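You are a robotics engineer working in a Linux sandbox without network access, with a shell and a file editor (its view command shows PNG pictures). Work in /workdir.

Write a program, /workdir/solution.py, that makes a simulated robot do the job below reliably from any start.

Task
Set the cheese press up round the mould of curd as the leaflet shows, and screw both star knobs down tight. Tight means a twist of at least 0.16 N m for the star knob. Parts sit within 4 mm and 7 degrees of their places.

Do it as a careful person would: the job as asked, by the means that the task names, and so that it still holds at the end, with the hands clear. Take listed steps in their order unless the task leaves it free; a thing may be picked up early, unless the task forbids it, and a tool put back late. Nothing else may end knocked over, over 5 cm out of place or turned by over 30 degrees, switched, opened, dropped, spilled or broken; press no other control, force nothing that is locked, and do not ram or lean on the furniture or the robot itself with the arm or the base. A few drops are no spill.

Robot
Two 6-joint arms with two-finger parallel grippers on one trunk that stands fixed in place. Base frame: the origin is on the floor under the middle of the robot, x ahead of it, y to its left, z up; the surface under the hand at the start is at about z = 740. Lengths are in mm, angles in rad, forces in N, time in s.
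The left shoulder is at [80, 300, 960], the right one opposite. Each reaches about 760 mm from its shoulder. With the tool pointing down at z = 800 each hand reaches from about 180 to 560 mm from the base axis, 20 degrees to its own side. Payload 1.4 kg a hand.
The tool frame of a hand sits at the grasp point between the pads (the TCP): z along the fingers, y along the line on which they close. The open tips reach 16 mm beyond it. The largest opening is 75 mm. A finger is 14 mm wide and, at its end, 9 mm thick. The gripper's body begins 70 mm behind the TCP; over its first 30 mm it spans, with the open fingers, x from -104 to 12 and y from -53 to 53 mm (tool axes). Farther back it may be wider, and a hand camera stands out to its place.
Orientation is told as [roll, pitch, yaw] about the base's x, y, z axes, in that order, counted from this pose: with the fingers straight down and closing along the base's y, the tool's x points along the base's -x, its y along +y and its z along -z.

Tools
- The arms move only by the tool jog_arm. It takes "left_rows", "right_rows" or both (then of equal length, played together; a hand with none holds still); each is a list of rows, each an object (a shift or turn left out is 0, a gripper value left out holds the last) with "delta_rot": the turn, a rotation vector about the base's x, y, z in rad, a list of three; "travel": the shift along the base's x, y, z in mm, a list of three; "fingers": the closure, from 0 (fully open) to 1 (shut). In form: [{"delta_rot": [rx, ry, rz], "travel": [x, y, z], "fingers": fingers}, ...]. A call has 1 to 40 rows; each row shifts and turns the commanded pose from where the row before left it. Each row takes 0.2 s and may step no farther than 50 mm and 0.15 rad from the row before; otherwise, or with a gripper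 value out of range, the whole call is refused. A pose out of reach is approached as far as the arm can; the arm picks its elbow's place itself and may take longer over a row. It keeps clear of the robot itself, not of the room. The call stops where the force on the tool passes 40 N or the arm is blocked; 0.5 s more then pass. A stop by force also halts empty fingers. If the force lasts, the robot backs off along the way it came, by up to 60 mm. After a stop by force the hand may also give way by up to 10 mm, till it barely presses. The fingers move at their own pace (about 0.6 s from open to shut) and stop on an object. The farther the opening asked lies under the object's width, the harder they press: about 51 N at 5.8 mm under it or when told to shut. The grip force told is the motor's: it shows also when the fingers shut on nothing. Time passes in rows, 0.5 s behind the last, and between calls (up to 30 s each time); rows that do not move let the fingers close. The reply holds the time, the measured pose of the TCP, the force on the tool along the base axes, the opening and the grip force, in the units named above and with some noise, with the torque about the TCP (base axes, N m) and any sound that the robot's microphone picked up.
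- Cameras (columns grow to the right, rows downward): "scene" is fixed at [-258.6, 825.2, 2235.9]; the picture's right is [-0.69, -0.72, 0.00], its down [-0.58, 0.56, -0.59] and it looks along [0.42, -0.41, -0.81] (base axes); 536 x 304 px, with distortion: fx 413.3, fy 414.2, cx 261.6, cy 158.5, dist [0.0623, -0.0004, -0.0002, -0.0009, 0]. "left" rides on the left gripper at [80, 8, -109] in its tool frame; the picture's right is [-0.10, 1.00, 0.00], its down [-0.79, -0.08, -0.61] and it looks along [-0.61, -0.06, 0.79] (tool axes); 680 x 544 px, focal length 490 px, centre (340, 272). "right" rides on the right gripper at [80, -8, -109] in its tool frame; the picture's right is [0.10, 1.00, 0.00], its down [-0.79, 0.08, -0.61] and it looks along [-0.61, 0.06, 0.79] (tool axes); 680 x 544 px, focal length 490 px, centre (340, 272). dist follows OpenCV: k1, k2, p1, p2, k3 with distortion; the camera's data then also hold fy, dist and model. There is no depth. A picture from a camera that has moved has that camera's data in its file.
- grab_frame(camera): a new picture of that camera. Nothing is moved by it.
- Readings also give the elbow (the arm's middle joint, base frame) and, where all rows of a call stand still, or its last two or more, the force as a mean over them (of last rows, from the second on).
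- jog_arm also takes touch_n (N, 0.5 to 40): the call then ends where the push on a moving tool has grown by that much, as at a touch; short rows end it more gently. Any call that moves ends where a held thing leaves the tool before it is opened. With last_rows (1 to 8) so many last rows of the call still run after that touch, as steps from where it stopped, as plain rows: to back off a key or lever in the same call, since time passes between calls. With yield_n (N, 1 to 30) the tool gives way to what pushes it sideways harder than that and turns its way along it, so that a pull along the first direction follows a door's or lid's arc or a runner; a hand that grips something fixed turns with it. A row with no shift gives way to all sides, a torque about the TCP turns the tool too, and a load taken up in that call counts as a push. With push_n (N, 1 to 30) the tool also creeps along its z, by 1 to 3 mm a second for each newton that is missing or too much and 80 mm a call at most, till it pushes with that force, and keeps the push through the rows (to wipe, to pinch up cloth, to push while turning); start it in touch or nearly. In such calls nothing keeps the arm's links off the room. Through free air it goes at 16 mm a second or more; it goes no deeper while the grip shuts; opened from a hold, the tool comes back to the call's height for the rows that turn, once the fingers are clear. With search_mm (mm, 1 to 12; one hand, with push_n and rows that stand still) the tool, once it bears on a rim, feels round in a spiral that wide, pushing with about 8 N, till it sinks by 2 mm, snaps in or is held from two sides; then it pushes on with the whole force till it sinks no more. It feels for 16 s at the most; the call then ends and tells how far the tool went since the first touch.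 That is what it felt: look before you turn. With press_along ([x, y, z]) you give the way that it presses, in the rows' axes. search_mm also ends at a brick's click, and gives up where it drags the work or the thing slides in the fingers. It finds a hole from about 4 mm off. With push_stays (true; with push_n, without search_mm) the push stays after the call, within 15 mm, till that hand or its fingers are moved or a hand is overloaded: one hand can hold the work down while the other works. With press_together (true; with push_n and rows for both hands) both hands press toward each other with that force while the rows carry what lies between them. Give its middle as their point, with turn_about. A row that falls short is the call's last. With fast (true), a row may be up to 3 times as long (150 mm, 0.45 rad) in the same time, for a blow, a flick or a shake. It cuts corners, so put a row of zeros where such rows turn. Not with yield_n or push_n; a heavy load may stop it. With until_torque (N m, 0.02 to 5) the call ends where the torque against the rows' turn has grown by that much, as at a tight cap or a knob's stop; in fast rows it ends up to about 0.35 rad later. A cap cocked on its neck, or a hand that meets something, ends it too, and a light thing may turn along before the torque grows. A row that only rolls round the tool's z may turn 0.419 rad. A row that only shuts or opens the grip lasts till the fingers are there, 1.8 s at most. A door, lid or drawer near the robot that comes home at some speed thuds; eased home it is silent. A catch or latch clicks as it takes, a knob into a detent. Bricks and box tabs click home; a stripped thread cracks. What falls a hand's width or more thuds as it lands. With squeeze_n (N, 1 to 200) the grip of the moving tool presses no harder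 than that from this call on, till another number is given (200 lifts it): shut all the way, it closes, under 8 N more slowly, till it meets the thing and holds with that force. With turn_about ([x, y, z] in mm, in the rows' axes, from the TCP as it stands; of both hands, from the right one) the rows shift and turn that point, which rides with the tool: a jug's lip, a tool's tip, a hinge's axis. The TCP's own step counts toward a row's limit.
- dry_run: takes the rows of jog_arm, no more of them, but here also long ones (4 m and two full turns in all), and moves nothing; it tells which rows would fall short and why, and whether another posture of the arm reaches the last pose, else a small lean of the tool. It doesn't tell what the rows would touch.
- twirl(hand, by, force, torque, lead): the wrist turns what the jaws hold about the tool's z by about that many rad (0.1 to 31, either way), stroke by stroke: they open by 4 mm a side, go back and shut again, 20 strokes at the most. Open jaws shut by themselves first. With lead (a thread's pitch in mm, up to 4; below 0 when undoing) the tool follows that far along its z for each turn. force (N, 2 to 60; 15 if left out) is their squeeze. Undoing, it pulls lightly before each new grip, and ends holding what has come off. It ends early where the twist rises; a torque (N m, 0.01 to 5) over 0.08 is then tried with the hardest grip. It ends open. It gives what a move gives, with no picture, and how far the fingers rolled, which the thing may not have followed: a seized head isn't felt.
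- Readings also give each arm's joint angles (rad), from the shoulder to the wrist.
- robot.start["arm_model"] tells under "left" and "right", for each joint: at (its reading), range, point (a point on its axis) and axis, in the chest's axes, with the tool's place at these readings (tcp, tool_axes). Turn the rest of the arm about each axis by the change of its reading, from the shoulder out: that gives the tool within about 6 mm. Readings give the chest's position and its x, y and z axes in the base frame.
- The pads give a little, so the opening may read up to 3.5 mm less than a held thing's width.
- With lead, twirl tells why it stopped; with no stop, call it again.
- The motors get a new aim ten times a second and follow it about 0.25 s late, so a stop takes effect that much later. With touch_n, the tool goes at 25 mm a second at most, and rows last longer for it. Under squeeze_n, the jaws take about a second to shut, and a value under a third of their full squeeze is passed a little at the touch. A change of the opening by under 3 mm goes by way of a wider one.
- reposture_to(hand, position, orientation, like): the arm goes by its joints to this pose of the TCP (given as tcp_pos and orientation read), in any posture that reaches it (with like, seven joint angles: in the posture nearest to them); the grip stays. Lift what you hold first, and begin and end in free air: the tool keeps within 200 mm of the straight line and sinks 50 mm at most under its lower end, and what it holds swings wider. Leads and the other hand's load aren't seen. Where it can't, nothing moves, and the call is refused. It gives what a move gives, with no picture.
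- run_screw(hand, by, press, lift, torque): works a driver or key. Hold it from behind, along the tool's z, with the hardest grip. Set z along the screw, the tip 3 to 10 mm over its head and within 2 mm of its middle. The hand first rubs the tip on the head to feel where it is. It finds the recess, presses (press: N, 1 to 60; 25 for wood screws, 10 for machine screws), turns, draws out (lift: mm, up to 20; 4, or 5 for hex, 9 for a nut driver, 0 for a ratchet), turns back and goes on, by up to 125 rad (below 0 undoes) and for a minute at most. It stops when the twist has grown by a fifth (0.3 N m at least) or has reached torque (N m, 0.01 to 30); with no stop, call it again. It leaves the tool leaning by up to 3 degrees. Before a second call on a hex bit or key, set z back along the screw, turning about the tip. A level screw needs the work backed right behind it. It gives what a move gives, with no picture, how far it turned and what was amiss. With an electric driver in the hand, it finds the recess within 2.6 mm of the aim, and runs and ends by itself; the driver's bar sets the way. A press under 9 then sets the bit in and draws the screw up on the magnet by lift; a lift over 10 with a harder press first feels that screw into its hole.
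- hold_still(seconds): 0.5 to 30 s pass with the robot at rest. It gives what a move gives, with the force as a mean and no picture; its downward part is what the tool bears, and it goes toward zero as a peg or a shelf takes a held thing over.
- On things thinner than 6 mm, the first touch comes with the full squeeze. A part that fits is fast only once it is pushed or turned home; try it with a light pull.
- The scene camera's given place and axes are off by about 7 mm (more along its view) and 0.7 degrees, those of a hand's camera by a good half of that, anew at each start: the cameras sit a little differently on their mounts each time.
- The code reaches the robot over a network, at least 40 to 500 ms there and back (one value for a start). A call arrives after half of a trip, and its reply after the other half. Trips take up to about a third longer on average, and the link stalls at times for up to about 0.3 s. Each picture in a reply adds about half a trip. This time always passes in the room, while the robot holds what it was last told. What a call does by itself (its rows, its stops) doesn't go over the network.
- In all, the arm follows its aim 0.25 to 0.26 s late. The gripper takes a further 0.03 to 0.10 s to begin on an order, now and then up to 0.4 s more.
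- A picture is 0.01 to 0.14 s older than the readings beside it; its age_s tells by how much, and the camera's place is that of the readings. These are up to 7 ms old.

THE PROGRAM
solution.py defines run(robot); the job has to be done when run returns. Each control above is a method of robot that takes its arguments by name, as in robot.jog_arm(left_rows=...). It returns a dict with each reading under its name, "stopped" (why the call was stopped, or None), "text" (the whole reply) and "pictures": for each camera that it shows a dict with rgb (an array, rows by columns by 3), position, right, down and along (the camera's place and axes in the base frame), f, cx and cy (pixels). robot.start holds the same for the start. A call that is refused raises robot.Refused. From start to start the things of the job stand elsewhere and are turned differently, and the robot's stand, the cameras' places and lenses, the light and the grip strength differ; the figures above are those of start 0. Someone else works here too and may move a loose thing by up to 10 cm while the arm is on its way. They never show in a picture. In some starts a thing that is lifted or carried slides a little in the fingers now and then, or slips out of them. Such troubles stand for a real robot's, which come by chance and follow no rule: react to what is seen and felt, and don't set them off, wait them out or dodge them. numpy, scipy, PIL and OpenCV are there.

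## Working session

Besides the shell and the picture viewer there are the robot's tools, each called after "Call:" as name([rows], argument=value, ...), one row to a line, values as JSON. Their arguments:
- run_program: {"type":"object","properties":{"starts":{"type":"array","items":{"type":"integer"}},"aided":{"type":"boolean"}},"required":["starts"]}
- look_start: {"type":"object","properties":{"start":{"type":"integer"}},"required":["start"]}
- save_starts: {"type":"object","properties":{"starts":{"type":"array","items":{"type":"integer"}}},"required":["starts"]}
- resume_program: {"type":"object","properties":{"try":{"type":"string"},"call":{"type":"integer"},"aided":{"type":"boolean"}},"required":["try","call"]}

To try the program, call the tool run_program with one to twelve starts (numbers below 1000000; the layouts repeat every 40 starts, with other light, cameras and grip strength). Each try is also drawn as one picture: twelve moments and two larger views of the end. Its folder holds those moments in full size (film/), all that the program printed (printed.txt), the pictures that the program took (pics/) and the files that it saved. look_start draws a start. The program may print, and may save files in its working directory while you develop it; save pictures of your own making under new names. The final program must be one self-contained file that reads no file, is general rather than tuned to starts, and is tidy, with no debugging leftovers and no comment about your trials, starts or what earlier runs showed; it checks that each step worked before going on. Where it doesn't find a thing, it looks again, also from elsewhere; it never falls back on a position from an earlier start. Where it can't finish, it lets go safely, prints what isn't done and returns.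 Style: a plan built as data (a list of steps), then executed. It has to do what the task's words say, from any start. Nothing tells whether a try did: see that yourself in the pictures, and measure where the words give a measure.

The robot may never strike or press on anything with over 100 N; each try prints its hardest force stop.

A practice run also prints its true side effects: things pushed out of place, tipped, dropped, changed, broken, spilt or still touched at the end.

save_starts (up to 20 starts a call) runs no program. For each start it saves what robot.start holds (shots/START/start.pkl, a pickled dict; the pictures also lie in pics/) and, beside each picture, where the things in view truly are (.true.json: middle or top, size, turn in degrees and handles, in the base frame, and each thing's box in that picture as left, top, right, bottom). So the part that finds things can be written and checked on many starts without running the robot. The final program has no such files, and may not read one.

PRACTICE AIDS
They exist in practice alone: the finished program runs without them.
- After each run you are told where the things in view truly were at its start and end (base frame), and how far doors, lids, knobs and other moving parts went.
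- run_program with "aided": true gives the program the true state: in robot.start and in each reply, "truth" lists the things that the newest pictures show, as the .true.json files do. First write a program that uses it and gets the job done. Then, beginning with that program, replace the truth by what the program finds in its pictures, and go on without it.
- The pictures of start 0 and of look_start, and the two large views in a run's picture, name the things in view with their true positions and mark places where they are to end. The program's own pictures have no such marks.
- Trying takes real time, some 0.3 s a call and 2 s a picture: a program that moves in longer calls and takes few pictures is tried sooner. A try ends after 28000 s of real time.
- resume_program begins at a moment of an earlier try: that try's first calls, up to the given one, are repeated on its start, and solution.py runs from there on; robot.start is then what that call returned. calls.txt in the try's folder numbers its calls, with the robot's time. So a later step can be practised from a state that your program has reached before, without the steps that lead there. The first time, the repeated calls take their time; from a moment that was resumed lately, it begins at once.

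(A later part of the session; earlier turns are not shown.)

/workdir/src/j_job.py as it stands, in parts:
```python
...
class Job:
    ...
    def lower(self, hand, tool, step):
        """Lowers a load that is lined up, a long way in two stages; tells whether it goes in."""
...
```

Call:
run_program(starts=[143,153,122,124,125,127,128,130,131,133,134,136])

```text
start 143: the program ran to its end; ended at 1081 s after 529 calls; force stops 0; side effects: none; picture: runs/024_start143/film.png
truly, at the start (base frame, mm): whey tray middle [308.0, 260.0, 751.0], turned 90.0 degrees; curd mould middle [465.0, 254.0, 779.0], turned 118.0 degrees; press follower middle [590.0, 278.0, 763.0], turned -70.0 degrees; pusher block middle [342.0, 384.0, 761.0], turned 39.0 degrees; pressure bar middle [276.0, 68.0, 749.0], turned -92.0 degrees; press spring middle [221.0, -87.0, 756.0], turned 136.0 degrees; brass collar middle [335.0, -283.0, 748.0], turned -14.0 degrees; press spring middle [247.0, -246.0, 756.0], turned 121.0 degrees; brass collar middle [432.0, -244.0, 748.0], turned 17.0 degrees; star knob middle [383.0, -157.0, 754.0], turned 112.0 degrees; star knob middle [403.0, -318.0, 754.0], turned -81.0 degrees; press leaflet middle [595.0, -124.0, 873.0], turned -88.0 degrees; separator leaflet middle [547.0, -630.0, 873.0], turned -90.0 degrees
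truly, at the end (base frame, mm): whey tray middle [403.0, 46.0, 773.0], turned 76.0 degrees; curd mould middle [404.0, 44.0, 806.0], turned 54.0 degrees; press follower middle [404.0, 44.0, 842.0], turned -99.0 degrees; pusher block middle [405.0, 44.0, 852.0], turned -10.0 degrees; pressure bar middle [404.0, 44.0, 882.0], turned -90.0 degrees; press spring middle [404.0, 134.0, 907.0], turned 77.0 degrees; brass collar middle [404.0, -43.0, 931.0], turned 17.0 degrees; press spring middle [403.0, -43.0, 907.0], turned 148.0 degrees; brass collar middle [403.0, 133.0, 931.0], turned 78.0 degrees; star knob middle [403.0, 133.0, 954.0], turned -54.0 degrees; star knob middle [403.0, -43.0, 954.0], turned 148.0 degrees; separator leaflet middle [547.0, -630.0, 873.0], turned -90.0 degrees; press leaflet middle [595.0, -124.0, 873.0], turned -88.0 degrees; linen tray middle [238.0, 702.0, 758.0], turned -90.0 degrees
While trying to fit the mould: the mould is not where it was.
calls 529 cpu 205 troubles 1

start 153: the program ran to its end; ended at 1055 s after 512 calls; force stops 0; side effects: none; picture: runs/024_start153/film.png
truly, at the start (base frame, mm): whey tray middle [267.0, 278.0, 751.0], turned 142.0 degrees; curd mould middle [519.0, 201.0, 779.0], turned -18.0 degrees; press follower middle [558.0, 357.0, 763.0], turned -168.0 degrees; pusher block middle [263.0, 417.0, 761.0], turned -88.0 degrees; pressure bar middle [268.0, 47.0, 749.0], turned -90.0 degrees; press spring middle [275.0, -114.0, 756.0], turned 3.0 degrees; brass collar middle [427.0, -120.0, 748.0], turned 20.0 degrees; press spring middle [345.0, -290.0, 756.0], turned -10.0 degrees; brass collar middle [320.0, -236.0, 748.0], turned 24.0 degrees; star knob middle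 [278.0, -165.0, 754.0], turned -7.0 degrees; star knob middle [388.0, -214.0, 754.0], turned 82.0 degrees; press leaflet middle [594.0, -105.0, 873.0], turned -90.0 degrees; cream spout middle [277.0, -520.0, 757.0], turned 100.0 degrees; separator leaflet middle [547.0, -630.0, 873.0], turned -90.0 degrees; tap plug middle [343.0, -655.0, 799.0], turned 90.0 degrees; tap block middle [343.0, -655.0, 754.0], turned 90.0 degrees
truly, at the end (base frame, mm): whey tray middle [404.0, 45.0, 773.0], turned 96.0 degrees; curd mould middle [404.0, 44.0, 806.0], turned -75.0 degrees; press follower middle [403.0, 44.0, 842.0], turned 162.0 degrees; pusher block middle [403.0, 43.0, 852.0], turned 102.0 degrees; pressure bar middle [404.0, 45.0, 882.0], turned -90.0 degrees; brass collar middle [403.0, 132.0, 931.0], turned -10.0 degrees; press spring middle [402.0, -43.0, 907.0], turned 30.0 degrees; brass collar middle [403.0, -43.0, 931.0], turned 44.0 degrees; star knob middle [403.0, 133.0, 954.0], turned -147.0 degrees; star knob middle [403.0, -43.0, 954.0], turned -66.0 degrees; cream spout middle [277.0, -520.0, 757.0], turned 100.0 degrees; tap plug middle [343.0, -655.0, 799.0], turned 90.0 degrees; separator leaflet middle [547.0, -630.0, 873.0], turned -90.0 degrees; tap block middle [343.0, -655.0, 754.0], turned 90.0 degrees; skim milk spout middle [113.0, -575.0, 757.0], turned 82.0 degrees; linen tray middle [238.0, 702.0, 758.0], turned -90.0 degrees
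While trying to fit the whey tray: the fingers missed the whey tray.
While trying to fit the star knob on the right rod: the star knob is not where it was.
While trying to fit the star knob on the right rod: the star knob has slid in the fingers.
calls 512 cpu 222 troubles 3

start 122: the program ran to its end; ended at 1075 s after 494 calls; force stops 0; side effects: none; picture: runs/024_start122/film.png
truly, at the start (base frame, mm): whey tray middle [358.0, 308.0, 751.0], turned 96.0 degrees; curd mould middle [529.0, 262.0, 779.0], turned -34.0 degrees; press follower middle [430.0, 439.0, 763.0], turned 92.0 degrees; pusher block middle [650.0, 395.0, 761.0], turned -94.0 degrees; pressure bar middle [333.0, 113.0, 749.0], turned 76.0 degrees; press spring middle [302.0, -250.0, 756.0], turned -101.0 degrees; brass collar middle [468.0, -92.0, 748.0], turned 165.0 degrees; press spring middle [341.0, -100.0, 756.0], turned 157.0 degrees; brass collar middle [438.0, -174.0, 748.0], turned 11.0 degrees; star knob middle [506.0, -273.0, 754.0], turned 19.0 degrees; star knob middle [335.0, -185.0, 754.0], turned -10.0 degrees; cream spout middle [327.0, -470.0, 757.0], turned 100.0 degrees; separator leaflet middle [597.0, -580.0, 873.0], turned -90.0 degrees; press leaflet middle [644.0, -55.0, 873.0], turned -90.0 degrees; skim milk spout middle [163.0, -525.0, 757.0], turned 82.0 degrees
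truly, at the end (base frame, mm): whey tray middle [454.0, 95.0, 773.0], turned 41.0 degrees; curd mould middle [453.0, 95.0, 806.0], turned 13.0 degrees; press follower middle [453.0, 94.0, 842.0], turned 52.0 degrees; pusher block middle [452.0, 93.0, 852.0], turned -134.0 degrees; pressure bar middle [452.0, 94.0, 882.0], turned 90.0 degrees; brass collar middle [452.0, 183.0, 931.0], turned 155.0 degrees; press spring middle [452.0, 184.0, 907.0], turned -170.0 degrees; brass collar middle [452.0, 7.0, 931.0], turned 31.0 degrees; star knob middle [453.0, 7.0, 954.0], turned -127.0 degrees; star knob middle [453.0, 183.0, 954.0], turned -149.0 degrees; cream spout middle [327.0, -470.0, 757.0], turned 100.0 degrees; tap block middle [393.0, -605.0, 754.0], turned 90.0 degrees; skim milk spout middle [163.0, -525.0, 757.0], turned 82.0 degrees; separator leaflet middle [597.0, -580.0, 873.0], turned -90.0 degrees; linen tray middle [288.0, 752.0, 758.0], turned -90.0 degrees
calls 494 cpu 200 troubles 0

start 124: the program ran to its end; ended at 1150 s after 491 calls; force stops 0; side effects: none; picture: runs/024_start124/film.png
truly, at the start (base frame, mm): whey tray middle [390.0, 163.0, 751.0], turned 76.0 degrees; curd mould middle [581.0, 85.0, 779.0], turned -40.0 degrees; press follower middle [608.0, 272.0, 763.0], turned 143.0 degrees; pusher block middle [315.0, 294.0, 761.0], turned 109.0 degrees; pressure bar middle [331.0, -56.0, 749.0], turned -92.0 degrees; press spring middle [271.0, 94.0, 756.0], turned 5.0 degrees; brass collar middle [454.0, -248.0, 748.0], turned 43.0 degrees; press spring middle [390.0, -224.0, 756.0], turned 151.0 degrees; brass collar middle [324.0, -197.0, 748.0], turned 159.0 degrees; star knob middle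 [461.0, -394.0, 754.0], turned 64.0 degrees; star knob middle [336.0, -291.0, 754.0], turned -140.0 degrees; press leaflet middle [644.0, -205.0, 873.0], turned -90.0 degrees; linen tray middle [288.0, 602.0, 758.0], turned -90.0 degrees; cream spout middle [327.0, -620.0, 757.0], turned 100.0 degrees
truly, at the end (base frame, mm): whey tray middle [453.0, -56.0, 773.0], turned 76.0 degrees; pressure bar middle [453.0, -56.0, 882.0], turned -90.0 degrees; press spring middle [452.0, 34.0, 907.0], turned 44.0 degrees; brass collar middle [453.0, -142.0, 931.0], turned 65.0 degrees; press spring middle [452.0, -144.0, 907.0], turned 176.0 degrees; brass collar middle [454.0, 33.0, 931.0], turned -179.0 degrees; star knob middle [453.0, -143.0, 954.0], turned -89.0 degrees; star knob middle [453.0, 33.0, 954.0], turned 85.0 degrees; linen tray middle [288.0, 602.0, 758.0], turned -90.0 degrees; cream spout middle [327.0, -620.0, 757.0], turned 100.0 degrees; press leaflet middle [644.0, -205.0, 873.0], turned -90.0 degrees; tap plug middle [393.0, -755.0, 799.0], turned 90.0 degrees; skim milk spout middle [163.0, -675.0, 757.0], turned 82.0 degrees
While trying to fit the collar on the right rod: the collar slipped out of the right hand.
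calls 491 cpu 197 troubles 2

start 125: the program ran to its end; ended at 1038 s after 499 calls; force stops 0; side effects: none; picture: runs/024_start125/film.png
truly, at the start (base frame, mm): whey tray middle [365.0, 209.0, 751.0], turned 125.0 degrees; curd mould middle [545.0, 174.0, 779.0], turned 53.0 degrees; press follower middle [614.0, 307.0, 763.0], turned 25.0 degrees; pusher block middle [497.0, 293.0, 761.0], turned 7.0 degrees; pressure bar middle [332.0, -38.0, 749.0], turned -78.0 degrees; press spring middle [416.0, -228.0, 756.0], turned 177.0 degrees; brass collar middle [335.0, -216.0, 748.0], turned -26.0 degrees; press spring middle [303.0, -277.0, 756.0], turned -74.0 degrees; brass collar middle [506.0, -206.0, 748.0], turned 64.0 degrees; star knob middle [439.0, -293.0, 754.0], turned -118.0 degrees; star knob middle [467.0, -367.0, 754.0], turned 32.0 degrees; press leaflet middle [644.0, -151.0, 873.0], turned -90.0 degrees; cream spout middle [327.0, -570.0, 757.0], turned 100.0 degrees; linen tray middle [288.0, 652.0, 758.0], turned -90.0 degrees; separator leaflet middle [597.0, -680.0, 873.0], turned -90.0 degrees; skim milk spout middle [163.0, -625.0, 757.0], turned 82.0 degrees
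truly, at the end (base frame, mm): whey tray middle [453.0, -6.0, 773.0], turned 128.0 degrees; curd mould middle [453.0, -7.0, 806.0], turned 20.0 degrees; press follower middle [453.0, -7.0, 842.0], turned -15.0 degrees; pusher block middle [454.0, -6.0, 852.0], turned -33.0 degrees; pressure bar middle [452.0, -4.0, 882.0], turned -90.0 degrees; press spring middle [453.0, 82.0, 907.0], turned -153.0 degrees; brass collar middle [454.0, -93.0, 931.0], turned -25.0 degrees; brass collar middle [453.0, 83.0, 931.0], turned 104.0 degrees; star knob middle [453.0, 83.0, 954.0], turned 108.0 degrees; star knob middle [453.0, -93.0, 954.0], turned -105.0 degrees; cream spout middle [327.0, -570.0, 757.0], turned 100.0 degrees; linen tray middle [288.0, 652.0, 758.0], turned -90.0 degrees; tap plug middle [393.0, -705.0, 799.0], turned 90.0 degrees; skim milk spout middle [163.0, -625.0, 757.0], turned 82.0 degrees; tap block middle [393.0, -705.0, 754.0], turned 90.0 degrees; press leaflet middle [644.0, -151.0, 873.0], turned -90.0 degrees
calls 499 cpu 201 troubles 0

start 127: the program ran to its end; ended at 1310 s after 572 calls; force stops 0; side effects: none; picture: runs/024_start127/film.png
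truly, at the start (base frame, mm): whey tray middle [443.0, 111.0, 751.0], turned 113.0 degrees; curd mould middle [618.0, 105.0, 779.0], turned 16.0 degrees; press follower middle [504.0, 285.0, 763.0], turned 126.0 degrees; pusher block middle [390.0, 250.0, 761.0], turned 63.0 degrees; pressure bar middle [364.0, -162.0, 749.0], turned -80.0 degrees; press spring middle [504.0, -288.0, 756.0], turned 1.0 degrees; brass collar middle [520.0, -346.0, 748.0], turned -34.0 degrees; press spring middle [452.0, -352.0, 756.0], turned -24.0 degrees; brass collar middle [442.0, -302.0, 748.0], turned -124.0 degrees; star knob middle [453.0, -445.0, 754.0], turned 37.0 degrees; star knob middle [367.0, -351.0, 754.0], turned 39.0 degrees; linen tray middle [338.0, 552.0, 758.0], turned -90.0 degrees; press leaflet middle [694.0, -255.0, 873.0], turned -90.0 degrees; cream spout middle [377.0, -670.0, 757.0], turned 100.0 degrees
truly, at the end (base frame, mm): whey tray middle [504.0, -105.0, 773.0], turned 128.0 degrees; curd mould middle [505.0, -106.0, 806.0], turned -13.0 degrees; press follower middle [505.0, -106.0, 842.0], turned 96.0 degrees; pusher block middle [505.0, -107.0, 852.0], turned 22.0 degrees; pressure bar middle [503.0, -105.0, 882.0], turned -90.0 degrees; press spring middle [503.0, -17.0, 907.0], turned 31.0 degrees; brass collar middle [504.0, -193.0, 931.0], turned 28.0 degrees; press spring middle [503.0, -193.0, 907.0], turned 21.0 degrees; brass collar middle [503.0, -18.0, 931.0], turned -94.0 degrees; star knob middle [503.0, -17.0, 954.0], turned -88.0 degrees; star knob middle [503.0, -193.0, 954.0], turned -155.0 degrees; linen tray middle [338.0, 552.0, 758.0], turned -90.0 degrees; cream spout middle [377.0, -670.0, 757.0], turned 100.0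 degrees; press leaflet middle [694.0, -255.0, 873.0], turned -90.0 degrees
While trying to fit the collar on the right rod: the collar is not where it was.
calls 572 cpu 246 troubles 1

start 128: the program ran to its end; ended at 1202 s after 503 calls; force stops 0; side effects: none; picture: runs/024_start128/film.png
truly, at the start (base frame, mm): whey tray middle [410.0, 224.0, 751.0], turned 59.0 degrees; curd mould middle [661.0, 197.0, 779.0], turned -5.0 degrees; press follower middle [716.0, 365.0, 763.0], turned -101.0 degrees; pusher block middle [383.0, 388.0, 761.0], turned 46.0 degrees; pressure bar middle [389.0, 10.0, 749.0], turned -85.0 degrees; press spring middle [335.0, 110.0, 756.0], turned -94.0 degrees; brass collar middle [398.0, -199.0, 748.0], turned 74.0 degrees; press spring middle [545.0, -352.0, 756.0], turned 94.0 degrees; brass collar middle [371.0, -290.0, 748.0], turned 58.0 degrees; star knob middle [508.0, -170.0, 754.0], turned 10.0 degrees; star knob middle [472.0, -297.0, 754.0], turned 42.0 degrees; press leaflet middle [695.0, -178.0, 873.0], turned -91.0 degrees; cream spout middle [377.0, -570.0, 757.0], turned 100.0 degrees; linen tray middle [338.0, 652.0, 758.0], turned -90.0 degrees; tap plug middle [443.0, -705.0, 799.0], turned 90.0 degrees; skim milk spout middle [213.0, -625.0, 757.0], turned 82.0 degrees
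truly, at the end (base frame, mm): whey tray middle [503.0, -6.0, 773.0], turned 58.0 degrees; curd mould middle [503.0, -5.0, 806.0], turned -36.0 degrees; pressure bar middle [503.0, -5.0, 882.0], turned -90.0 degrees; press spring middle [502.0, 83.0, 907.0], turned -85.0 degrees; brass collar middle [503.0, 83.0, 931.0], turned 103.0 degrees; press spring middle [502.0, -92.0, 907.0], turned 129.0 degrees; brass collar middle [503.0, -92.0, 931.0], turned 83.0 degrees; star knob middle [503.0, 83.0, 954.0], turned -166.0 degrees; star knob middle [503.0, -93.0, 954.0], turned -105.0 degrees; cream spout middle [377.0, -570.0, 757.0], turned 100.0 degrees; linen tray middle [338.0, 652.0, 758.0], turned -90.0 degrees; skim milk spout middle [213.0, -625.0, 757.0], turned 82.0 degrees; tap block middle [443.0, -705.0, 754.0], turned 90.0 degrees
calls 503 cpu 207 troubles 0

start 130: the program ran to its end; ended at 1379 s after 575 calls; force stops 0; side effects: none; picture: runs/024_start130/film.png
truly, at the start (base frame, mm): whey tray middle [429.0, 138.0, 751.0], turned 89.0 degrees; curd mould middle [648.0, 103.0, 779.0], turned -166.0 degrees; press follower middle [618.0, 257.0, 763.0], turned -141.0 degrees; pusher block middle [490.0, 265.0, 761.0], turned 143.0 degrees; pressure bar middle [325.0, -75.0, 749.0], turned -88.0 degrees; press spring middle [404.0, -323.0, 756.0], turned 104.0 degrees; brass collar middle [270.0, -84.0, 748.0], turned 81.0 degrees; press spring middle [478.0, -418.0, 756.0], turned -146.0 degrees; brass collar middle [369.0, -403.0, 748.0], turned -101.0 degrees; star knob middle [360.0, -225.0, 754.0], turned 152.0 degrees; star knob middle [460.0, -344.0, 754.0], turned -144.0 degrees; press leaflet middle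 [649.0, -217.0, 873.0], turned -90.0 degrees; linen tray middle [288.0, 602.0, 758.0], turned -90.0 degrees; cream spout middle [327.0, -620.0, 757.0], turned 100.0 degrees
truly, at the end (base frame, mm): whey tray middle [451.0, -55.0, 773.0], turned 75.0 degrees; curd mould middle [453.0, -55.0, 806.0], turned 170.0 degrees; pusher block middle [452.0, -55.0, 852.0], turned 115.0 degrees; pressure bar middle [453.0, -54.0, 882.0], turned -90.0 degrees; press spring middle [453.0, 31.0, 907.0], turned 145.0 degrees; brass collar middle [453.0, 32.0, 931.0], turned 113.0 degrees; star knob middle [453.0, 33.0, 954.0], turned 17.0 degrees; star knob middle [453.0, -143.0, 954.0], turned 22.0 degrees; linen tray middle [288.0, 602.0, 758.0], turned -90.0 degrees; cream spout middle [327.0, -620.0, 757.0], turned 100.0 degrees; press leaflet middle [649.0, -217.0, 873.0], turned -90.0 degrees; skim milk spout middle [163.0, -675.0, 757.0], turned 82.0 degrees
calls 575 cpu 212 troubles 0

start 131: the program ran to its end; ended at 1119 s after 513 calls; force stops 0; side effects: none; picture: runs/024_start131/film.png
truly, at the start (base frame, mm): whey tray middle [436.0, 133.0, 751.0], turned -5.0 degrees; curd mould middle [607.0, 48.0, 779.0], turned 170.0 degrees; press follower middle [448.0, 282.0, 763.0], turned -39.0 degrees; pusher block middle [627.0, 193.0, 761.0], turned 94.0 degrees; pressure bar middle [317.0, -95.0, 749.0], turned -82.0 degrees; press spring middle [291.0, -244.0, 756.0], turned 159.0 degrees; brass collar middle [277.0, -310.0, 748.0], turned 75.0 degrees; press spring middle [345.0, -258.0, 756.0], turned 158.0 degrees; brass collar middle [485.0, -402.0, 748.0], turned 50.0 degrees; star knob middle [379.0, -369.0,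 754.0], turned 50.0 degrees; star knob middle [316.0, -461.0, 754.0], turned -144.0 degrees; press leaflet middle [644.0, -255.0, 873.0], turned -90.0 degrees; linen tray middle [288.0, 552.0, 758.0], turned -90.0 degrees; cream spout middle [327.0, -670.0, 757.0], turned 100.0 degrees
truly, at the end (base frame, mm): whey tray middle [454.0, -104.0, 773.0], turned -14.0 degrees; curd mould middle [454.0, -103.0, 806.0], turned 120.0 degrees; press follower middle [453.0, -104.0, 842.0], turned -70.0 degrees; pusher block middle [453.0, -105.0, 852.0], turned 74.0 degrees; pressure bar middle [453.0, -104.0, 882.0], turned -90.0 degrees; press spring middle [454.0, -18.0, 907.0], turned -171.0 degrees; brass collar middle [453.0, -18.0, 931.0], turned 36.0 degrees; press spring middle [453.0, -193.0, 907.0], turned 168.0 degrees; brass collar middle [453.0, -193.0, 931.0], turned 80.0 degrees; star knob middle [453.0, -17.0, 954.0], turned -99.0 degrees; star knob middle [453.0, -193.0, 954.0], turned 128.0 degrees; linen tray middle [288.0, 552.0, 758.0], turned -90.0 degrees; press leaflet middle [644.0, -255.0, 873.0], turned -90.0 degrees; cream spout middle [327.0, -670.0, 757.0], turned 100.0 degrees
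While trying to fit the mould: the mould has slid in the fingers.
calls 513 cpu 217 troubles 2

start 133: the program ran to its end; ended at 1101 s after 510 calls; force stops 0; side effects: none; picture: runs/024_start133/film.png
truly, at the start (base frame, mm): whey tray middle [443.0, 245.0, 751.0], turned -94.0 degrees; curd mould middle [654.0, 245.0, 779.0], turned 29.0 degrees; press follower middle [632.0, 377.0, 763.0], turned -80.0 degrees; pusher block middle [420.0, 399.0, 761.0], turned 128.0 degrees; pressure bar middle [438.0, 55.0, 749.0], turned -89.0 degrees; press spring middle [585.0, -195.0, 756.0], turned -171.0 degrees; brass collar middle [364.0, 104.0, 748.0], turned 175.0 degrees; press spring middle [394.0, -164.0, 756.0], turned 0.0 degrees; brass collar middle [460.0, -166.0, 748.0], turned 28.0 degrees; star knob middle [533.0, -132.0, 754.0], turned 28.0 degrees; star knob middle [540.0, -281.0, 754.0], turned 28.0 degrees; cream spout middle [427.0, -520.0, 757.0], turned 100.0 degrees; skim milk spout middle [263.0, -575.0, 757.0], turned 82.0 degrees; press leaflet middle [740.0, -117.0, 873.0], turned -92.0 degrees; linen tray middle [388.0, 702.0, 758.0], turned -90.0 degrees; separator leaflet middle [697.0, -630.0, 873.0], turned -90.0 degrees
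truly, at the end (base frame, mm): whey tray middle [553.0, 45.0, 773.0], turned -51.0 degrees; curd mould middle [552.0, 44.0, 806.0], turned -11.0 degrees; pusher block middle [553.0, 44.0, 852.0], turned 88.0 degrees; pressure bar middle [553.0, 45.0, 882.0], turned -90.0 degrees; press spring middle [552.0, -42.0, 907.0], turned -150.0 degrees; brass collar middle [553.0, 133.0, 931.0], turned -176.0 degrees; press spring middle [552.0, 133.0, 907.0], turned 30.0 degrees; brass collar middle [552.0, -43.0, 931.0], turned 39.0 degrees; star knob middle [553.0, 133.0, 954.0], turned -136.0 degrees; star knob middle [553.0, -43.0, 954.0], turned -143.0 degrees; cream spout middle [427.0, -520.0, 757.0], turned 100.0 degrees; skim milk spout middle [263.0, -575.0, 757.0], turned 82.0 degrees; tap plug middle [493.0, -655.0, 799.0], turned 90.0 degrees; tap block middle [493.0, -655.0, 754.0], turned 90.0 degrees; linen tray middle [388.0, 702.0, 758.0], turned -90.0 degrees
While trying to fit the follower: the follower is not where it was.
calls 510 cpu 221 troubles 1

start 134: the program ran to its end; ended at 1055 s after 528 calls; force stops 0; side effects: none; picture: runs/024_start134/film.png
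truly, at the start (base frame, mm): whey tray middle [349.0, 113.0, 751.0], turned -35.0 degrees; curd mould middle [629.0, 234.0, 779.0], turned 99.0 degrees; press follower middle [384.0, 292.0, 763.0], turned -69.0 degrees; pusher block middle [579.0, 68.0, 761.0], turned -54.0 degrees; pressure bar middle [309.0, -99.0, 749.0], turned -90.0 degrees; press spring middle [310.0, -408.0, 756.0], turned 14.0 degrees; brass collar middle [352.0, -298.0, 748.0], turned 82.0 degrees; press spring middle [372.0, -97.0, 756.0], turned -90.0 degrees; brass collar middle [294.0, -337.0, 748.0], turned -71.0 degrees; star knob middle [403.0, -361.0, 754.0], turned -31.0 degrees; star knob middle [477.0, -228.0, 754.0], turned -27.0 degrees; press leaflet middle [644.0, -205.0, 873.0], turned -90.0 degrees; linen tray middle [288.0, 602.0, 758.0], turned -90.0 degrees; cream spout middle [327.0, -620.0, 757.0], turned 100.0 degrees
truly, at the end (base frame, mm): whey tray middle [454.0, -56.0, 773.0], turned -23.0 degrees; pressure bar middle [453.0, -54.0, 882.0], turned -90.0 degrees; brass collar middle [453.0, 34.0, 931.0], turned 112.0 degrees; press spring middle [454.0, 34.0, 907.0], turned -50.0 degrees; star knob middle [453.0, -143.0, 954.0], turned -159.0 degrees; star knob middle [453.0, 33.0, 954.0], turned 101.0 degrees; linen tray middle [288.0, 602.0, 758.0], turned -90.0 degrees; cream spout middle [327.0, -620.0, 757.0], turned 100.0 degrees; press leaflet middle [644.0, -205.0, 873.0], turned -90.0 degrees; tap plug middle [393.0, -755.0, 799.0], turned 90.0 degrees
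calls 528 cpu 203 troubles 0

start 136: the program ran to its end; ended at 1047 s after 484 calls; force stops 0; side effects: none; picture: runs/024_start136/film.png
truly, at the start (base frame, mm): whey tray middle [432.0, 222.0, 751.0], turned 77.0 degrees; curd mould middle [686.0, 131.0, 779.0], turned 107.0 degrees; press follower middle [595.0, 385.0, 763.0], turned 137.0 degrees; pusher block middle [389.0, 343.0, 761.0], turned 77.0 degrees; pressure bar middle [363.0, 22.0, 749.0], turned -89.0 degrees; press spring middle [521.0, -260.0, 756.0], turned 27.0 degrees; brass collar middle [328.0, -147.0, 748.0], turned 43.0 degrees; press spring middle [510.0, -152.0, 756.0], turned -123.0 degrees; brass collar middle [453.0, -216.0, 748.0], turned 154.0 degrees; star knob middle [405.0, -277.0, 754.0], turned -94.0 degrees; star knob middle [544.0, -362.0, 754.0], turned 19.0 degrees; press leaflet middle [698.0, -181.0, 873.0], turned -91.0 degrees; cream spout middle [377.0, -570.0, 757.0], turned 100.0 degrees; linen tray middle [338.0, 652.0, 758.0], turned -90.0 degrees; tap plug middle [443.0, -705.0, 799.0], turned 90.0 degrees; skim milk spout middle [213.0, -625.0, 757.0], turned 82.0 degrees
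truly, at the end (base frame, mm): whey tray middle [503.0, -4.0, 773.0], turned 23.0 degrees; curd mould middle [504.0, -3.0, 806.0], turned 75.0 degrees; pressure bar middle [504.0, -5.0, 882.0], turned -90.0 degrees; press spring middle [503.0, -93.0, 907.0], turned 42.0 degrees; brass collar middle [503.0, 83.0, 931.0], turned 83.0 degrees; press spring middle [503.0, 83.0, 907.0], turned -164.0 degrees; brass collar middle [503.0, -92.0, 931.0], turned 163.0 degrees; star knob middle [503.0, 83.0, 954.0], turned 143.0 degrees; star knob middle [503.0, -93.0, 954.0], turned -141.0 degrees; cream spout middle [377.0, -570.0, 757.0], turned 100.0 degrees; linen tray middle [338.0, 652.0, 758.0], turned -90.0 degrees; skim milk spout middle [213.0, -625.0, 757.0], turned 82.0 degrees; tap plug middle [443.0, -705.0, 799.0], turned 90.0 degrees; tap block middle [443.0, -705.0, 754.0], turned 90.0 degrees
While trying to fit the mould: the mould is not where it was.
calls 484 cpu 199 troubles 1
```

```bash
cd /workdir; for r in runs/024_*; do echo == $r $(grep -c "lower.*FAILED" $r/lines.txt) failed lowers; grep -E "TROUBLE|FAILED|thud|crack" $r/lines.txt | cut -c1-150; done; for r in runs/024_start1{43,22}; do awk '/STATE 11/,0' $r/lines.txt | grep -E "sweep . turn|STATE|placed" | cut -c1-200 | tail -42; done
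```

```text
== runs/024_start122 2 failed lowers
[180] lower bar FAILED [-0.5  0.6 78. ]
[194] lower bar FAILED [ 1.1  0.3 77.6]
== runs/024_start124 0 failed lowers
[282] TROUBLE the collar slipped out of the right hand
[283] TROUBLE the right hand was stopped: stopped in row 1 (right hand): the held thing left the tool; the commanded pose is now the measured one
== runs/024_start125 1 failed lowers
[256] lower spring FAILED [ 1.5 -2.1 58.4]
== runs/024_start127 0 failed lowers
[319] TROUBLE the collar is not where it was
== runs/024_start128 0 failed lowers
== runs/024_start130 2 failed lowers
[245] lower spring FAILED [ 0.5  0.8 63.1]
[258] lower spring FAILED [ 0.6  0.1 63. ]
== runs/024_start131 0 failed lowers
[92] TROUBLE the mould has slid in the fingers
[95] TROUBLE the right hand was stopped: something is in its way
== runs/024_start133 0 failed lowers
[98] TROUBLE the follower is not where it was
== runs/024_start134 0 failed lowers
== runs/024_start136 0 failed lowers
[74] TROUBLE the mould is not where it was
== runs/024_start143 1 failed lowers
[77] TROUBLE the mould is not where it was
[229] lower spring FAILED [ 2.8  2.3 59.6]
== runs/024_start153 1 failed lowers
[55] TROUBLE the fingers missed the whey tray
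[278] lower collar FAILED [-0.6  0.  23.1]
[357] TROUBLE the star knob is not where it was
[370] TROUBLE the star knob has slid in the fingers
[444]   sweep l turn 17 err [2.  8.7 1.2] yaw -80/-82 F [1.6, 3.6, 2.3] T [-0.06, 0.23, 0.02] w 39.7 
[446] placed star knob was [ -3.1  86.  206.1] y28.7 l0.0 seen [ -2.4  87.  206.3] y42.1 l0.5 sc 0.80 fill 0.86 n90
[448]   sweep l turn 17 err [1.4 7.6 0.3] yaw -81/-82 F [-1.7, 3.3, -0.6] T [-0.21, -0.01, 0.04] w 39.5 
[450]   sweep l turn 17 err [1.9 5.1 0.5] yaw -81/-82 F [-3.5, 2.1, -0.5] T [-0.2, -0.23, 0.04] w 39.6 
[452]   sweep l turn 17 err [1.9 4.5 1.7] yaw -81/-82 F [-2.7, 2.6, 0.1] T [-0.07, -0.07, -0.02] w 39.7 
[454] placed star knob was [ -2.4  87.  204.2] y42.1 l0.0 seen [ -2.7  86.5 204.2] y40.7 l0.5 sc 0.82 fill 0.86 n89
[455]   sweep l turn 17 err [2.2 6.  0.9] yaw -81/-82 F [-5.2, 1.0, 0.0] T [0.01, -0.04, 0.08] w 40.0 
[458]   sweep l turn 17 err [1.9 7.6 0. ] yaw -81/-82 F [-1.2, 3.3, 0.7] T [-0.08, -0.07, 0.05] w 40.2 
[460]   sweep l turn 17 err [ 1.4  9.2 -0.5] yaw -81/-82 F [-3.2, 4.0, 1.6] T [-0.02, -0.09, 0.03] w 40.1 
[462] placed star knob was [ -2.7  86.5 202.1] y40.7 l0.0 seen [ -2.4  86.9 202.3] y43.6 l0.6 sc 0.84 fill 0.92 n90
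[463]   sweep l turn 17 err [1.2 8.5 0.3] yaw -81/-82 F [-2.5, 3.2, 1.8] T [0.08, -0.09, 0.03] w 40.1 
[466]   sweep l turn 17 err [-1.3  3.5 -0.8] yaw -4/-82 F [0.0, 0.6, -0.3] T [0.03, -0.02, -0.11] w 40.7 stopped in row 14 (left hand): the torque grew by the amount asked; th
[468] placed star knob was [ -2.4  86.9 201.6] y43.6 l0.0 seen [ -1.8  86.4 201.7] y71.5 l0.6 sc 0.79 fill 0.81 n92
[470]   sweep l turn 17 err [-0.5  1.1  0.5] yaw 36/-82 F [0.5, 0.6, -0.2] T [-0.01, -0.07, -0.07] w 39.7 stopped in row 4 (left hand): the torque grew by the amount asked; the
[472] placed star knob was [ -1.8  86.4 201.7] y71.5 l0.0 seen [ -1.4  86.9 201.2] y70.5 l0.6 sc 0.79 fill 0.92 n92
[473]   sweep l turn 17 err [-0.   0.9 -1.2] yaw 34/-82 F [-0.9, 1.2, 0.0] T [0.0, -0.14, -0.13] w 40.1 stopped in row 4 (left hand): the torque grew by the amount asked; the
[475] placed star knob was [ -1.4  86.9 201.2] y70.5 l0.0 seen [ -1.3  86.9 201.5] y69.7 l0.6 sc 0.74 fill 0.91 n93
[476] STATE 12
[479] placed star knob was [ -2.8 -89.1 210.9] y46.2 l0.4 seen [ -0.3 -90.7 210.1] y49.5 l0.3 sc 0.84 fill 0.75 n89
[482]   sweep r turn 17 err [-2.3 -1.2 -2.3] yaw -21/-22 F [-1.9, -0.2, 0.7] T [-0.05, -0.04, -0.03] w 40.6 
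[485]   sweep r turn 17 err [-2.6 -0.6 -0.3] yaw -21/-22 F [-1.2, -1.5, -0.5] T [0.09, 0.14, -0.01] w 40.8 
[487]   sweep r turn 17 err [-2.  -0.8  1.1] yaw -22/-22 F [-2.3, -1.8, -0.1] T [-0.08, -0.11, 0.04] w 40.6 
[489] placed star knob was [ -0.3 -90.7 208. ] y49.5 l0.0 seen [ -0.2 -90.9 207.7] y51.6 l0.3 sc 0.82 fill 0.79 n90
[491]   sweep r turn 17 err [-4.7  1.4  0.9] yaw -22/-22 F [-2.8, -1.2, -0.3] T [0.06, -0.09, 0.03] w 41.1 
[493]   sweep r turn 17 err [-3.9  0.8  1.7] yaw -21/-22 F [-2.6, -0.4, 0.0] T [-0.15, -0.13, 0.0] w 40.5 
[495]   sweep r turn 17 err [-4.7  1.1  1.8] yaw -22/-22 F [-4.8, -3.4, -1.7] T [-0.24, -0.17, 0.1] w 41.1 
[497] placed star knob was [ -0.2 -90.9 205.6] y51.6 l0.0 seen [ -0.5 -91.  205.7] y53.3 l0.3 sc 0.81 fill 0.79 n92
[498]   sweep r turn 17 err [-4.2  1.8  2. ] yaw -21/-22 F [-0.2, -0.7, -0.1] T [-0.25, 0.23, -0.01] w 40.7 
[501]   sweep r turn 17 err [-4.6  1.9  0.3] yaw -21/-22 F [-1.9, -1.1, 0.2] T [-0.15, -0.09, 0.05] w 40.6 
[503]   sweep r turn 17 err [-4.3  2.1  1.7] yaw -21/-22 F [-1.8, -1.9, 0.4] T [0.02, -0.05, 0.05] w 40.6 
[505] placed star knob was [ -0.5 -91.  203.6] y53.3 l0.0 seen [ -0.3 -91.5 203.9] y56.1 l0.4 sc 0.82 fill 0.70 n92
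[508]   sweep r turn 17 err [-4.5  2.1 -2.5] yaw -21/-22 F [-0.9, -0.3, 0.4] T [-0.35, 0.07, 0.04] w 40.6 
[511]   sweep r turn 17 err [-3.9  1.7 -0.2] yaw -21/-22 F [-2.6, -1.6, -0.8] T [-0.06, -0.12, 0.04] w 40.4 
[513]   sweep r turn 17 err [-3.4  1.9  1.9] yaw -21/-22 F [-2.9, -2.6, 0.2] T [-0.12, -0.09, 0.06] w 40.1 
[515] placed star knob was [ -0.3 -91.5 201.8] y56.1 l0.0 seen [ -0.2 -91.4 201.9] y59.3 l0.4 sc 0.83 fill 0.77 n92
[516]   sweep r turn 17 err [-3.7  1.1  2.3] yaw -22/-22 F [-2.9, -1.1, 1.3] T [-0.1, -0.17, 0.01] w 40.0 
[519]   sweep r turn 17 err [-3.2 -0.3  0.1] yaw 61/-22 F [-0.1, 0.3, -1.4] T [0.01, 0.15, -0.08] w 39.9 stopped in row 12 (right hand): the torque grew by the amount asked; t
[521] placed star knob was [ -0.2 -91.4 201.2] y59.3 l0.0 seen [  0.2 -91.1 201.1] y88.9 l0.3 sc 0.78 fill 0.77 n91
[522]   sweep r turn 17 err [-1.6 -0.1 -0.2] yaw 94/-22 F [-3.6, -0.8, -0.5] T [0.21, -0.1, -0.25] w 40.2 stopped in row 4 (right hand): the torque grew by the amount asked; th
[524] placed star knob was [  0.2 -91.1 201.1] y88.9 l0.0 seen [  0.3 -90.8 201. ] y87.0 l0.4 sc 0.79 fill 0.76 n90
[525]   sweep r turn 17 err [-1.3  1.3  1.1] yaw 95/-22 F [-2.7, -0.2, -1.4] T [0.24, -0.16, -0.17] w 40.4 stopped in row 4 (right hand): the torque grew by the amount asked; th
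[527] placed star knob was [  0.3 -90.8 201. ] y87.0 l0.0 seen [  0.2 -90.7 201. ] y85.9 l0.3 sc 0.82 fill 0.78 n90
[411]   sweep l turn 17 err [0.1 0.5 0.7] yaw -75/-75 F [-1.1, -0.4, -0.6] T [-0.06, -0.32, 0.07] w 39.8 
[413] placed star knob was [  0.2  87.4 207.8] y51.8 l0.0 seen [ -0.2  86.5 207.7] y52.5 l0.4 sc 0.81 fill 0.86 n90
[414]   sweep l turn 17 err [-0.2  1.8  0.6] yaw -75/-75 F [-3.9, 1.2, 0.6] T [-0.18, -0.38, 0.05] w 39.6 
[417]   sweep l turn 17 err [-0.4  2.2 -0.1] yaw -75/-75 F [-3.0, 0.9, 0.3] T [-0.15, -0.31, 0.03] w 39.5 
[419]   sweep l turn 17 err [-0.6  2.3 -0.3] yaw -75/-75 F [-3.5, 0.4, 0.0] T [-0.08, -0.36, 0.07] w 39.6 
[421] placed star knob was [ -0.2  86.5 205.6] y52.5 l0.0 seen [ -0.4  86.5 205.7] y52.7 l0.5 sc 0.81 fill 0.86 n90
[422]   sweep l turn 17 err [-0.1  2.4  0.9] yaw -75/-75 F [-2.8, 0.4, 0.9] T [-0.21, -0.3, 0.06] w 39.4 
[424]   sweep l turn 17 err [0.2 2.8 1.4] yaw -75/-75 F [-3.2, -0.2, 0.3] T [0.02, -0.19, 0.09] w 39.9 
[428]   sweep l turn 17 err [-0.8  3.7 -1.8] yaw -74/-75 F [-7.4, 0.6, -0.2] T [-0.06, 0.0, -0.03] w 39.7 
[430] placed star knob was [ -0.4  86.5 203.6] y52.7 l0.0 seen [ -0.4  86.4 203.7] y51.7 l0.4 sc 0.80 fill 0.81 n90
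[431]   sweep l turn 17 err [-0.4  2.8 -0.8] yaw -74/-75 F [-1.1, 0.6, 0.5] T [0.11, 0.29, 0.05] w 39.6 
[433]   sweep l turn 17 err [-0.1  2.9 -0.9] yaw -74/-75 F [-0.2, 0.1, -0.2] T [0.05, 0.08, 0.02] w 39.6 
[435]   sweep l turn 17 err [-0.4  3.   0.1] yaw -74/-75 F [-0.8, -0.9, -0.5] T [0.09, 0.4, 0.01] w 39.7 
[437] placed star knob was [ -0.4  86.4 201.6] y51.7 l0.0 seen [ -0.4  86.3 201.7] y51.3 l0.5 sc 0.82 fill 0.89 n91
[438]   sweep l turn 17 err [-0.3  2.3 -0. ] yaw -74/-75 F [-2.0, -0.7, 0.1] T [-0.02, -0.04, 0.15] w 39.7 
[440]   sweep l turn 17 err [1.  1.7 0.6] yaw 30/-75 F [-1.9, 1.9, 1.4] T [0.08, -0.1, -0.16] w 39.8 stopped in row 6 (left hand): the torque grew by the amount asked; the
[442] placed star knob was [ -0.4  86.3 201. ] y51.3 l0.0 seen [ -1.   85.8 201. ] y96.4 l0.5 sc 0.87 fill 0.91 n89
[444]   sweep l turn 17 err [-0.3  1.2 -1.3] yaw 40/-75 F [-0.5, 2.0, 0.2] T [-0.01, -0.12, -0.12] w 40.5 stopped in row 4 (left hand): the torque grew by the amount asked; the
[446] placed star knob was [ -1.   85.8 201. ] y96.4 l0.0 seen [ -0.7  85.9 201. ] y94.9 l0.3 sc 0.84 fill 0.91 n89
[447] STATE 12
[450] placed star knob was [ -1.3 -87.3 211.4] y12.5 l0.4 seen [ -0.1 -87.8 211.2] y10.3 l0.7 sc 0.70 fill 0.73 n91
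[452]   sweep r turn 17 err [ 1.4 -0.1  1.1] yaw -23/-22 F [-6.1, -8.6, -0.7] T [0.11, -0.18, 0.11] w 40.4 
[455]   sweep r turn 17 err [ 2.2 -0.6 -0.6] yaw -23/-22 F [-1.8, -3.9, -2.1] T [0.12, -0.09, 0.07] w 40.3 
[457]   sweep r turn 17 err [ 2.6 -0.7 -0.5] yaw -22/-22 F [-0.4, -2.3, -1.2] T [0.02, 0.0, 0.02] w 40.2 
[459] placed star knob was [ -0.1 -87.8 209.1] y10.3 l0.0 seen [ -0.1 -89.  209.6] y60.1 l0.7 sc 0.76 fill 0.68 n92
[461]   sweep r turn 17 err [ 0.7  1.  -0.4] yaw -22/-22 F [-1.5, -2.2, -0.2] T [0.1, -0.06, 0.01] w 40.0 
[463]   sweep r turn 17 err [-0.2  1.1  0.1] yaw -22/-22 F [-1.4, -2.3, -1.1] T [0.14, -0.21, 0.12] w 40.1 
[465]   sweep r turn 17 err [-0.2  1.2 -0.7] yaw -22/-22 F [-3.8, -5.4, -1.9] T [0.37, -0.21, 0.08] w 40.2 
[467] placed star knob was [ -0.1 -89.  207.5] y60.1 l0.0 seen [ -0.1 -88.5 207.8] y62.2 l0.6 sc 0.78 fill 0.68 n92
[468]   sweep r turn 17 err [-0.3  1.6  1.5] yaw -22/-22 F [-2.1, -3.6, -1.2] T [0.14, 0.0, 0.03] w 40.1 
[470]   sweep r turn 17 err [-1.4  2.1  1.3] yaw -22/-22 F [-4.6, -6.8, -2.1] T [0.18, -0.04, 0.06] w 40.0 
[473]   sweep r turn 17 err [-1.3  2.3 -1.6] yaw -22/-22 F [-1.8, -3.1, -0.9] T [0.25, -0.08, 0.04] w 40.0 
[475] placed star knob was [ -0.1 -88.5 205.7] y62.2 l0.0 seen [  0.3 -88.3 205.4] y62.5 l0.5 sc 0.79 fill 0.69 n92
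[476]   sweep r turn 17 err [-1.1  1.1  0.7] yaw -22/-22 F [-0.8, -2.5, -0.4] T [-0.03, 0.29, 0.02] w 39.8 
[478]   sweep r turn 17 err [-1.5  1.8  0.6] yaw -22/-22 F [-7.4, -7.6, -3.3] T [0.16, -0.15, 0.09] w 40.2 
[481]   sweep r turn 17 err [-0.9  2.1 -1.9] yaw -22/-22 F [-2.6, -3.9, -1.4] T [0.42, -0.16, 0.06] w 40.4 
[483] placed star knob was [  0.3 -88.3 203.3] y62.5 l0.0 seen [  0.  -89.2 203.6] y63.2 l0.5 sc 0.79 fill 0.78 n92
[484]   sweep r turn 17 err [-0.3  1.6 -1.3] yaw -22/-22 F [-1.9, -2.9, -1.0] T [0.4, -0.15, 0.18] w 40.3 
[486]   sweep r turn 17 err [-0.7  3.4 -0.3] yaw 80/-22 F [-1.4, -1.2, -0.5] T [0.07, -0.08, -0.12] w 40.2 stopped in row 8 (right hand): the torque grew by the amount asked; th
[488] placed star knob was [  0.  -89.2 202.9] y63.2 l0.0 seen [ -0.3 -89.1 203. ] y111.4 l0.5 sc 0.80 fill 0.78 n90
[490]   sweep r turn 17 err [-0.1  1.3 -1. ] yaw 96/-22 F [-4.9, -0.4, -0.7] T [0.22, -0.11, -0.17] w 40.6 stopped in row 4 (right hand): the torque grew by the amount asked; th
[492] placed star knob was [ -0.3 -89.1 203. ] y111.4 l0.0 seen [  0.3 -88.8 202.8] y112.9 l0.5 sc 0.83 fill 0.77 n91
```

```bash
cd /workdir; show(){ awk -F'[][]' -v a=$2 -v b=$3 '$2>=a && $2<=b' runs/$1/lines.txt | cut -c1-210; }; echo 124; show 024_start124 268 300; echo 131; show 024_start131 82 112
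```

```text
124
[268]   mv l 1 [451.  36. 943.] err [-0.1 -0.3  0.6] [-0. -0. -0.] F [0.9, -1.0, -0.1] w 27.6  
[268]  creep 1 steps [-0.1 -0.3 -0.4] then [-0.1 -0.3 -0.4]
[268] lower collar OK [-0.1 -0.1  1.6]
[269]   open l 39 -> 39.6 0.0 
[270]   mv l 1 [435.  49. 991.] err [ 0.7 -1.2 -0.9] [-0.1 -0.5  0.1] F [0.5, -1.3, -1.0] w 39.6  
[271]  assembly [1.  0.7 0.4] 0.73 n613
[271] placed collar was [  1.1  87.6 183. ] y20.0 l0.0 seen [  1.   88.4 183.6] y20.0 l0.2 sc 0.87 fill 0.78 n88
[271] STATE 8
[272]   mv l 1 [ 330.  390. 1010.] err [-0.1  2.   2.3] [ 0.1 -0.2  0.1] F [-0.6, 0.0, 0.1] w 39.6  
[273]   mv r 1 [ 424. -242.  884.] err [-1.5 -0.9  0.4] [ 0.2 -0.   0.1] F [-0.3, 0.2, 0.6] w 74.7  
[274]  scan 1s coll(455,-247)~2
[274] plan collar [ 455.5 -247.3  738.1] y-0.0 l0.0 right tilt 25 at (0, 0, 14) cost 1.2 yaw 10>20 direct 4s
[275]   mv r 1 [ 431. -252.  803.] err [ 0.8  0.9 -1.6] [-0.2  0.3 -0.3] F [1.4, 0.8, -0.1] w 74.7  
[276]   open r 53 -> 52.6 0.1 
[277]  match collar [ 455.2 -248.8  741.1] y-0.0 l0.0 shift [-0.2 -1.5  3. ] sc 0.95 fill 0.89 n98
[278]   mv r 2 [ 451. -250.  761.] err [-0.3 -1.4  2.4] [-0.1 -0.3 -0.1] F [-0.8, -0.4, 0.0] w 52.6  
[279]  match collar [ 454.3 -249.1  742.5] y-0.0 l0.0 shift [-0.9 -0.3  1.3] sc 0.93 fill 0.89 n97
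[280]   mv r 1 [ 451. -250.  762.] err [ 0.8 -0.3  0. ] [ 0.2 -0.1  0.1] F [-0.7, 0.6, 0.7] w 52.6  
[281]   open r 0 -> 28.0 50.1 
[282] TROUBLE the collar slipped out of the right hand
[283]   mv r 1 [ 401. -246.  920.] err [  51.4   -4.  -134.2] [  3.3 -19.5   2.5] F [0.9, 0.9, 1.3] w 0.0 stopped in row 1 (right hand): the held thing left the tool; the commanded  
[283] TROUBLE the right hand was stopped: stopped in row 1 (right hand): the held thing left the tool; the commanded pose is now the measured one
[284]   mv r 1 [ 383. -248.  956.] err [-1.9 -2.1 -4.1] [0.  0.8 0.1] F [0.1, 0.5, -1.2] w 0.0  
[285]   open r 75 -> 74.7 0.2 
[286]  scan 1s knob(459,-394)~3 +coll(457,-250)~3
[287]   mv r 1 [ 425. -244.  887.] err [-1.9  1.6  0.8] [-0.1 -0.1 -0.1] F [-2.1, -0.3, -0.8] w 74.7  
[288]  scan 1s coll(457,-249)~2
[288] plan collar [ 457.1 -249.   739.6] y0.0 l0.0 right tilt 25 at (0, 0, 14) cost 1.2 yaw -0>20 direct 8s
[289]   mv r 1 [ 432. -249.  805.] err [ 2.1  1.  -0.3] [ 0.2 -0.   0.1] F [0.7, 0.0, 0.4] w 74.7  
[290]   open r 53 -> 53.0 0.0 
[291]  match collar [ 457.7 -250.6  741.4] y-0.0 l0.0 shift [ 0.6 -1.6  1.9] sc 0.95 fill 0.88 n98
[292]   mv r 2 [ 454. -251.  761.] err [-3.2  0.1  1.1] [-0.2 -0.  -0. ] F [-1.5, -0.1, 0.4] w 53.0  
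[293]  match collar [ 456.9 -250.8  742.4] y0.0 l0.0 shift [-0.8 -0.2  0.9] sc 0.90 fill 0.89 n98
[294]   mv r 1 [ 453. -251.  762.] err [1.8 0.5 1.1] [-0.1 -0.3  0. ] F [-1.9, 0.7, 0.7] w 53.0  
[295]   mv r 1 [ 453. -251.  762.] err [ 0.8 -0.   0.1] [ 0.   0.1 -0. ] F [-1.3, -0.1, 1.1] w 53.0  
[296]   open r 0 -> 27.3 50.3 
[297]   mv r 1 [ 454. -251.  790.] err [-4.2 -0.6 -6.4] [-0.1  0.9 -0.2] F [2.1, 0.5, -1.6] w 27.3  
[298]  load shift [ 0.2 -0.1 -0.1] turn [-0.   0.2  0. ] sc 0.83 fill 0.90 n98 
[299]   mv r 2 [ 450. -143.  984.] err [ 0.9 -1.8  1.6] [-0.  -0.1 -0. ] F [-1.9, -0.2, -2.0] w 27.3  
[300]  load shift [-0.1  0.   0.1] turn [-0.1  0.1  0.1] sc 0.81 fill 0.89 n98 
[300]  assembly [ 0.7 -0.9 -1. ] 0.67 n418
131
[82]   mv l 1 [ 330.  390. 1010.] err [ 0.9  0.7 -5.2] [0.1 0.7 0. ] F [0.9, 0.9, -0.8] w 75.0  
[83]   mv r 2 [547.  29. 850.] err [-0.7 -0.7  0.6] [-0.  -0.2 -0.5] F [1.5, 0.2, -0.3] w 13.8  
[84]   open r 28 -> 27.7 0.0 
[85]  match mould [605.1  47.6 742.1] y0.0 l0.1 shift [-0.1  1.2  0.4] sc 0.80 fill 0.62 n197
[86]   mv r 2 [565.  62. 816.] err [ 1.1 -0.   2. ] [0.3 0.1 0. ] F [-2.6, -2.3, -0.2] w 27.7  
[87]  match mould [604.   50.1 742.1] y0.0 l0.1 shift [-1.1  2.5  0. ] sc 0.69 fill 0.66 n194
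[88]   mv r 1 [564.  64. 816.] err [1.4 0.6 1. ] [-0.2 -0.1  0.2] F [-0.5, -1.2, 0.4] w 27.7  
[89]   mv r 1 [564.  64. 816.] err [-0.2 -1.8 -6.3] [-0.1  0.1 -0.4] F [-1.5, -0.6, -1.9] w 27.7  
[90]   open r 0 -> 6.9 57.0 
[91]   mv r 1 [564.  64. 838.] err [ -9.6  -6.  -23. ] [-1.9  3.1 -0. ] F [1.1, -0.5, -4.0] w 6.9  
[92]  load shift [0. 0. 0.] turn [0. 0. 0.] sc 0.47 fill 0.76 n187 REJECTED 
[92] TROUBLE the mould has slid in the fingers
[93]   mv r 3 [581.  87. 824.] err [-6.9  2.4 -1.2] [-2.3  1.   0.6] F [8.7, 7.2, -3.2] w 6.6  
[94]   mv r 1 [581.  87. 824.] err [-11.4  -1.4 -13.1] [-2.6  2.7  0.5] F [-1.3, -0.7, -1.4] w 6.6 stopped in row 1 (right hand): the force on the tool changed by as much as  
[95]   mv r 1 [581.  87. 824.] err [-10.6  -0.5 -13.6] [-2.3  2.8  0.4] F [-1.9, -0.9, -0.6] w 6.6 stopped in row 1 (right hand): the force on the tool changed by as much as  
[95] TROUBLE the right hand was stopped: something is in its way
[96]   mv r 1 [474. 136. 824.] err [ -2.2  -8.6 -12.3] [-1.8  1.2 -0.6] F [7.4, 7.5, -3.8] w 6.6  
[97]   mv r 1 [474. 136. 824.] err [ -6.   -5.6 -12.2] [-1.6  1.7 -0.1] F [0.6, 0.1, -3.5] w 6.5  
[98]   mv r 1 [474. 136. 824.] err [-4.3 -0.6 -6. ] [-0.5  1.3  0.4] F [-1.0, -0.4, -3.9] w 6.5  
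[99]  load shift [ 1.4 -0.4 -1.6] turn [ 0.2 -1.7  0.4] sc 0.44 fill 0.52 n109 REJECTED 
[100]   mv r 1 [476. 139. 811.] err [-0.2  1.7  4.6] [ 0.8 -0.1  0.2] F [-3.0, -1.5, -2.9] w 6.5  
[101]   mv r 1 [476. 139. 809.] err [0.6 1.1 2.5] [ 0.2 -0.3 -0. ] F [0.5, -0.4, -3.2] w 6.5  
[102]   mv r 1 [476. 139. 807.] err [1.5 1.7 3.6] [ 0.2 -0.5 -0.1] F [-1.9, -2.1, -2.2] w 6.5  
[103]   mv r 1 [476. 139. 807.] err [2.  1.1 3.7] [ 0.3 -0.5  0.2] F [1.0, 1.5, -1.0] w 6.5  
[104]   mv r 1 [476. 139. 807.] err [1.  1.9 3.5] [ 0.4 -0.7  0.2] F [-0.2, -0.8, -0.1] w 6.5  
[105]   mv r 1 [476. 139. 807.] err [2.  1.  3.3] [ 0.4 -0.5  0.1] F [-1.5, -1.0, -1.1] w 6.5  
[106]   mv r 1 [476. 139. 807.] err [2.1 0.9 3.2] [ 0.5 -0.5 -0.2] F [-0.1, -0.8, -0.7] w 6.5  
[107]   mv r 1 [484. 146. 828.] err [ -5.8  -7.  -15.8] [-1.9  2.3 -0.3] F [6.7, 6.5, -2.8] w 6.5  
[107]  creep 8 steps [2.1 0.9 2.2] then [2.4 0.2 3.8]
[108]   open r 14 -> 13.8 0.5 
[109]   mv r 1 [458. 116. 850.] err [ 5.   5.9 15.1] [ 1.5 -1.8  0.1] F [1.3, 1.6, -0.2] w 13.8  
[110]   mv r 1 [458. 116. 850.] err [1.  0.3 6.6] [ 0.4 -0.7 -0. ] F [1.5, 1.4, 0.7] w 13.8  
[111]   mv r 2 [ 330. -390. 1010.] err [-1.2 -0.  -4.8] [0.1 0.4 0.1] F [-1.2, -0.2, -0.5] w 13.8  
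[112]   mv l 1 [460. 125. 907.] err [-0.7  0.6  2. ] [-0.1 -0.2  0. ] F [-2.5, 1.6, -0.4] w 75.0  
```

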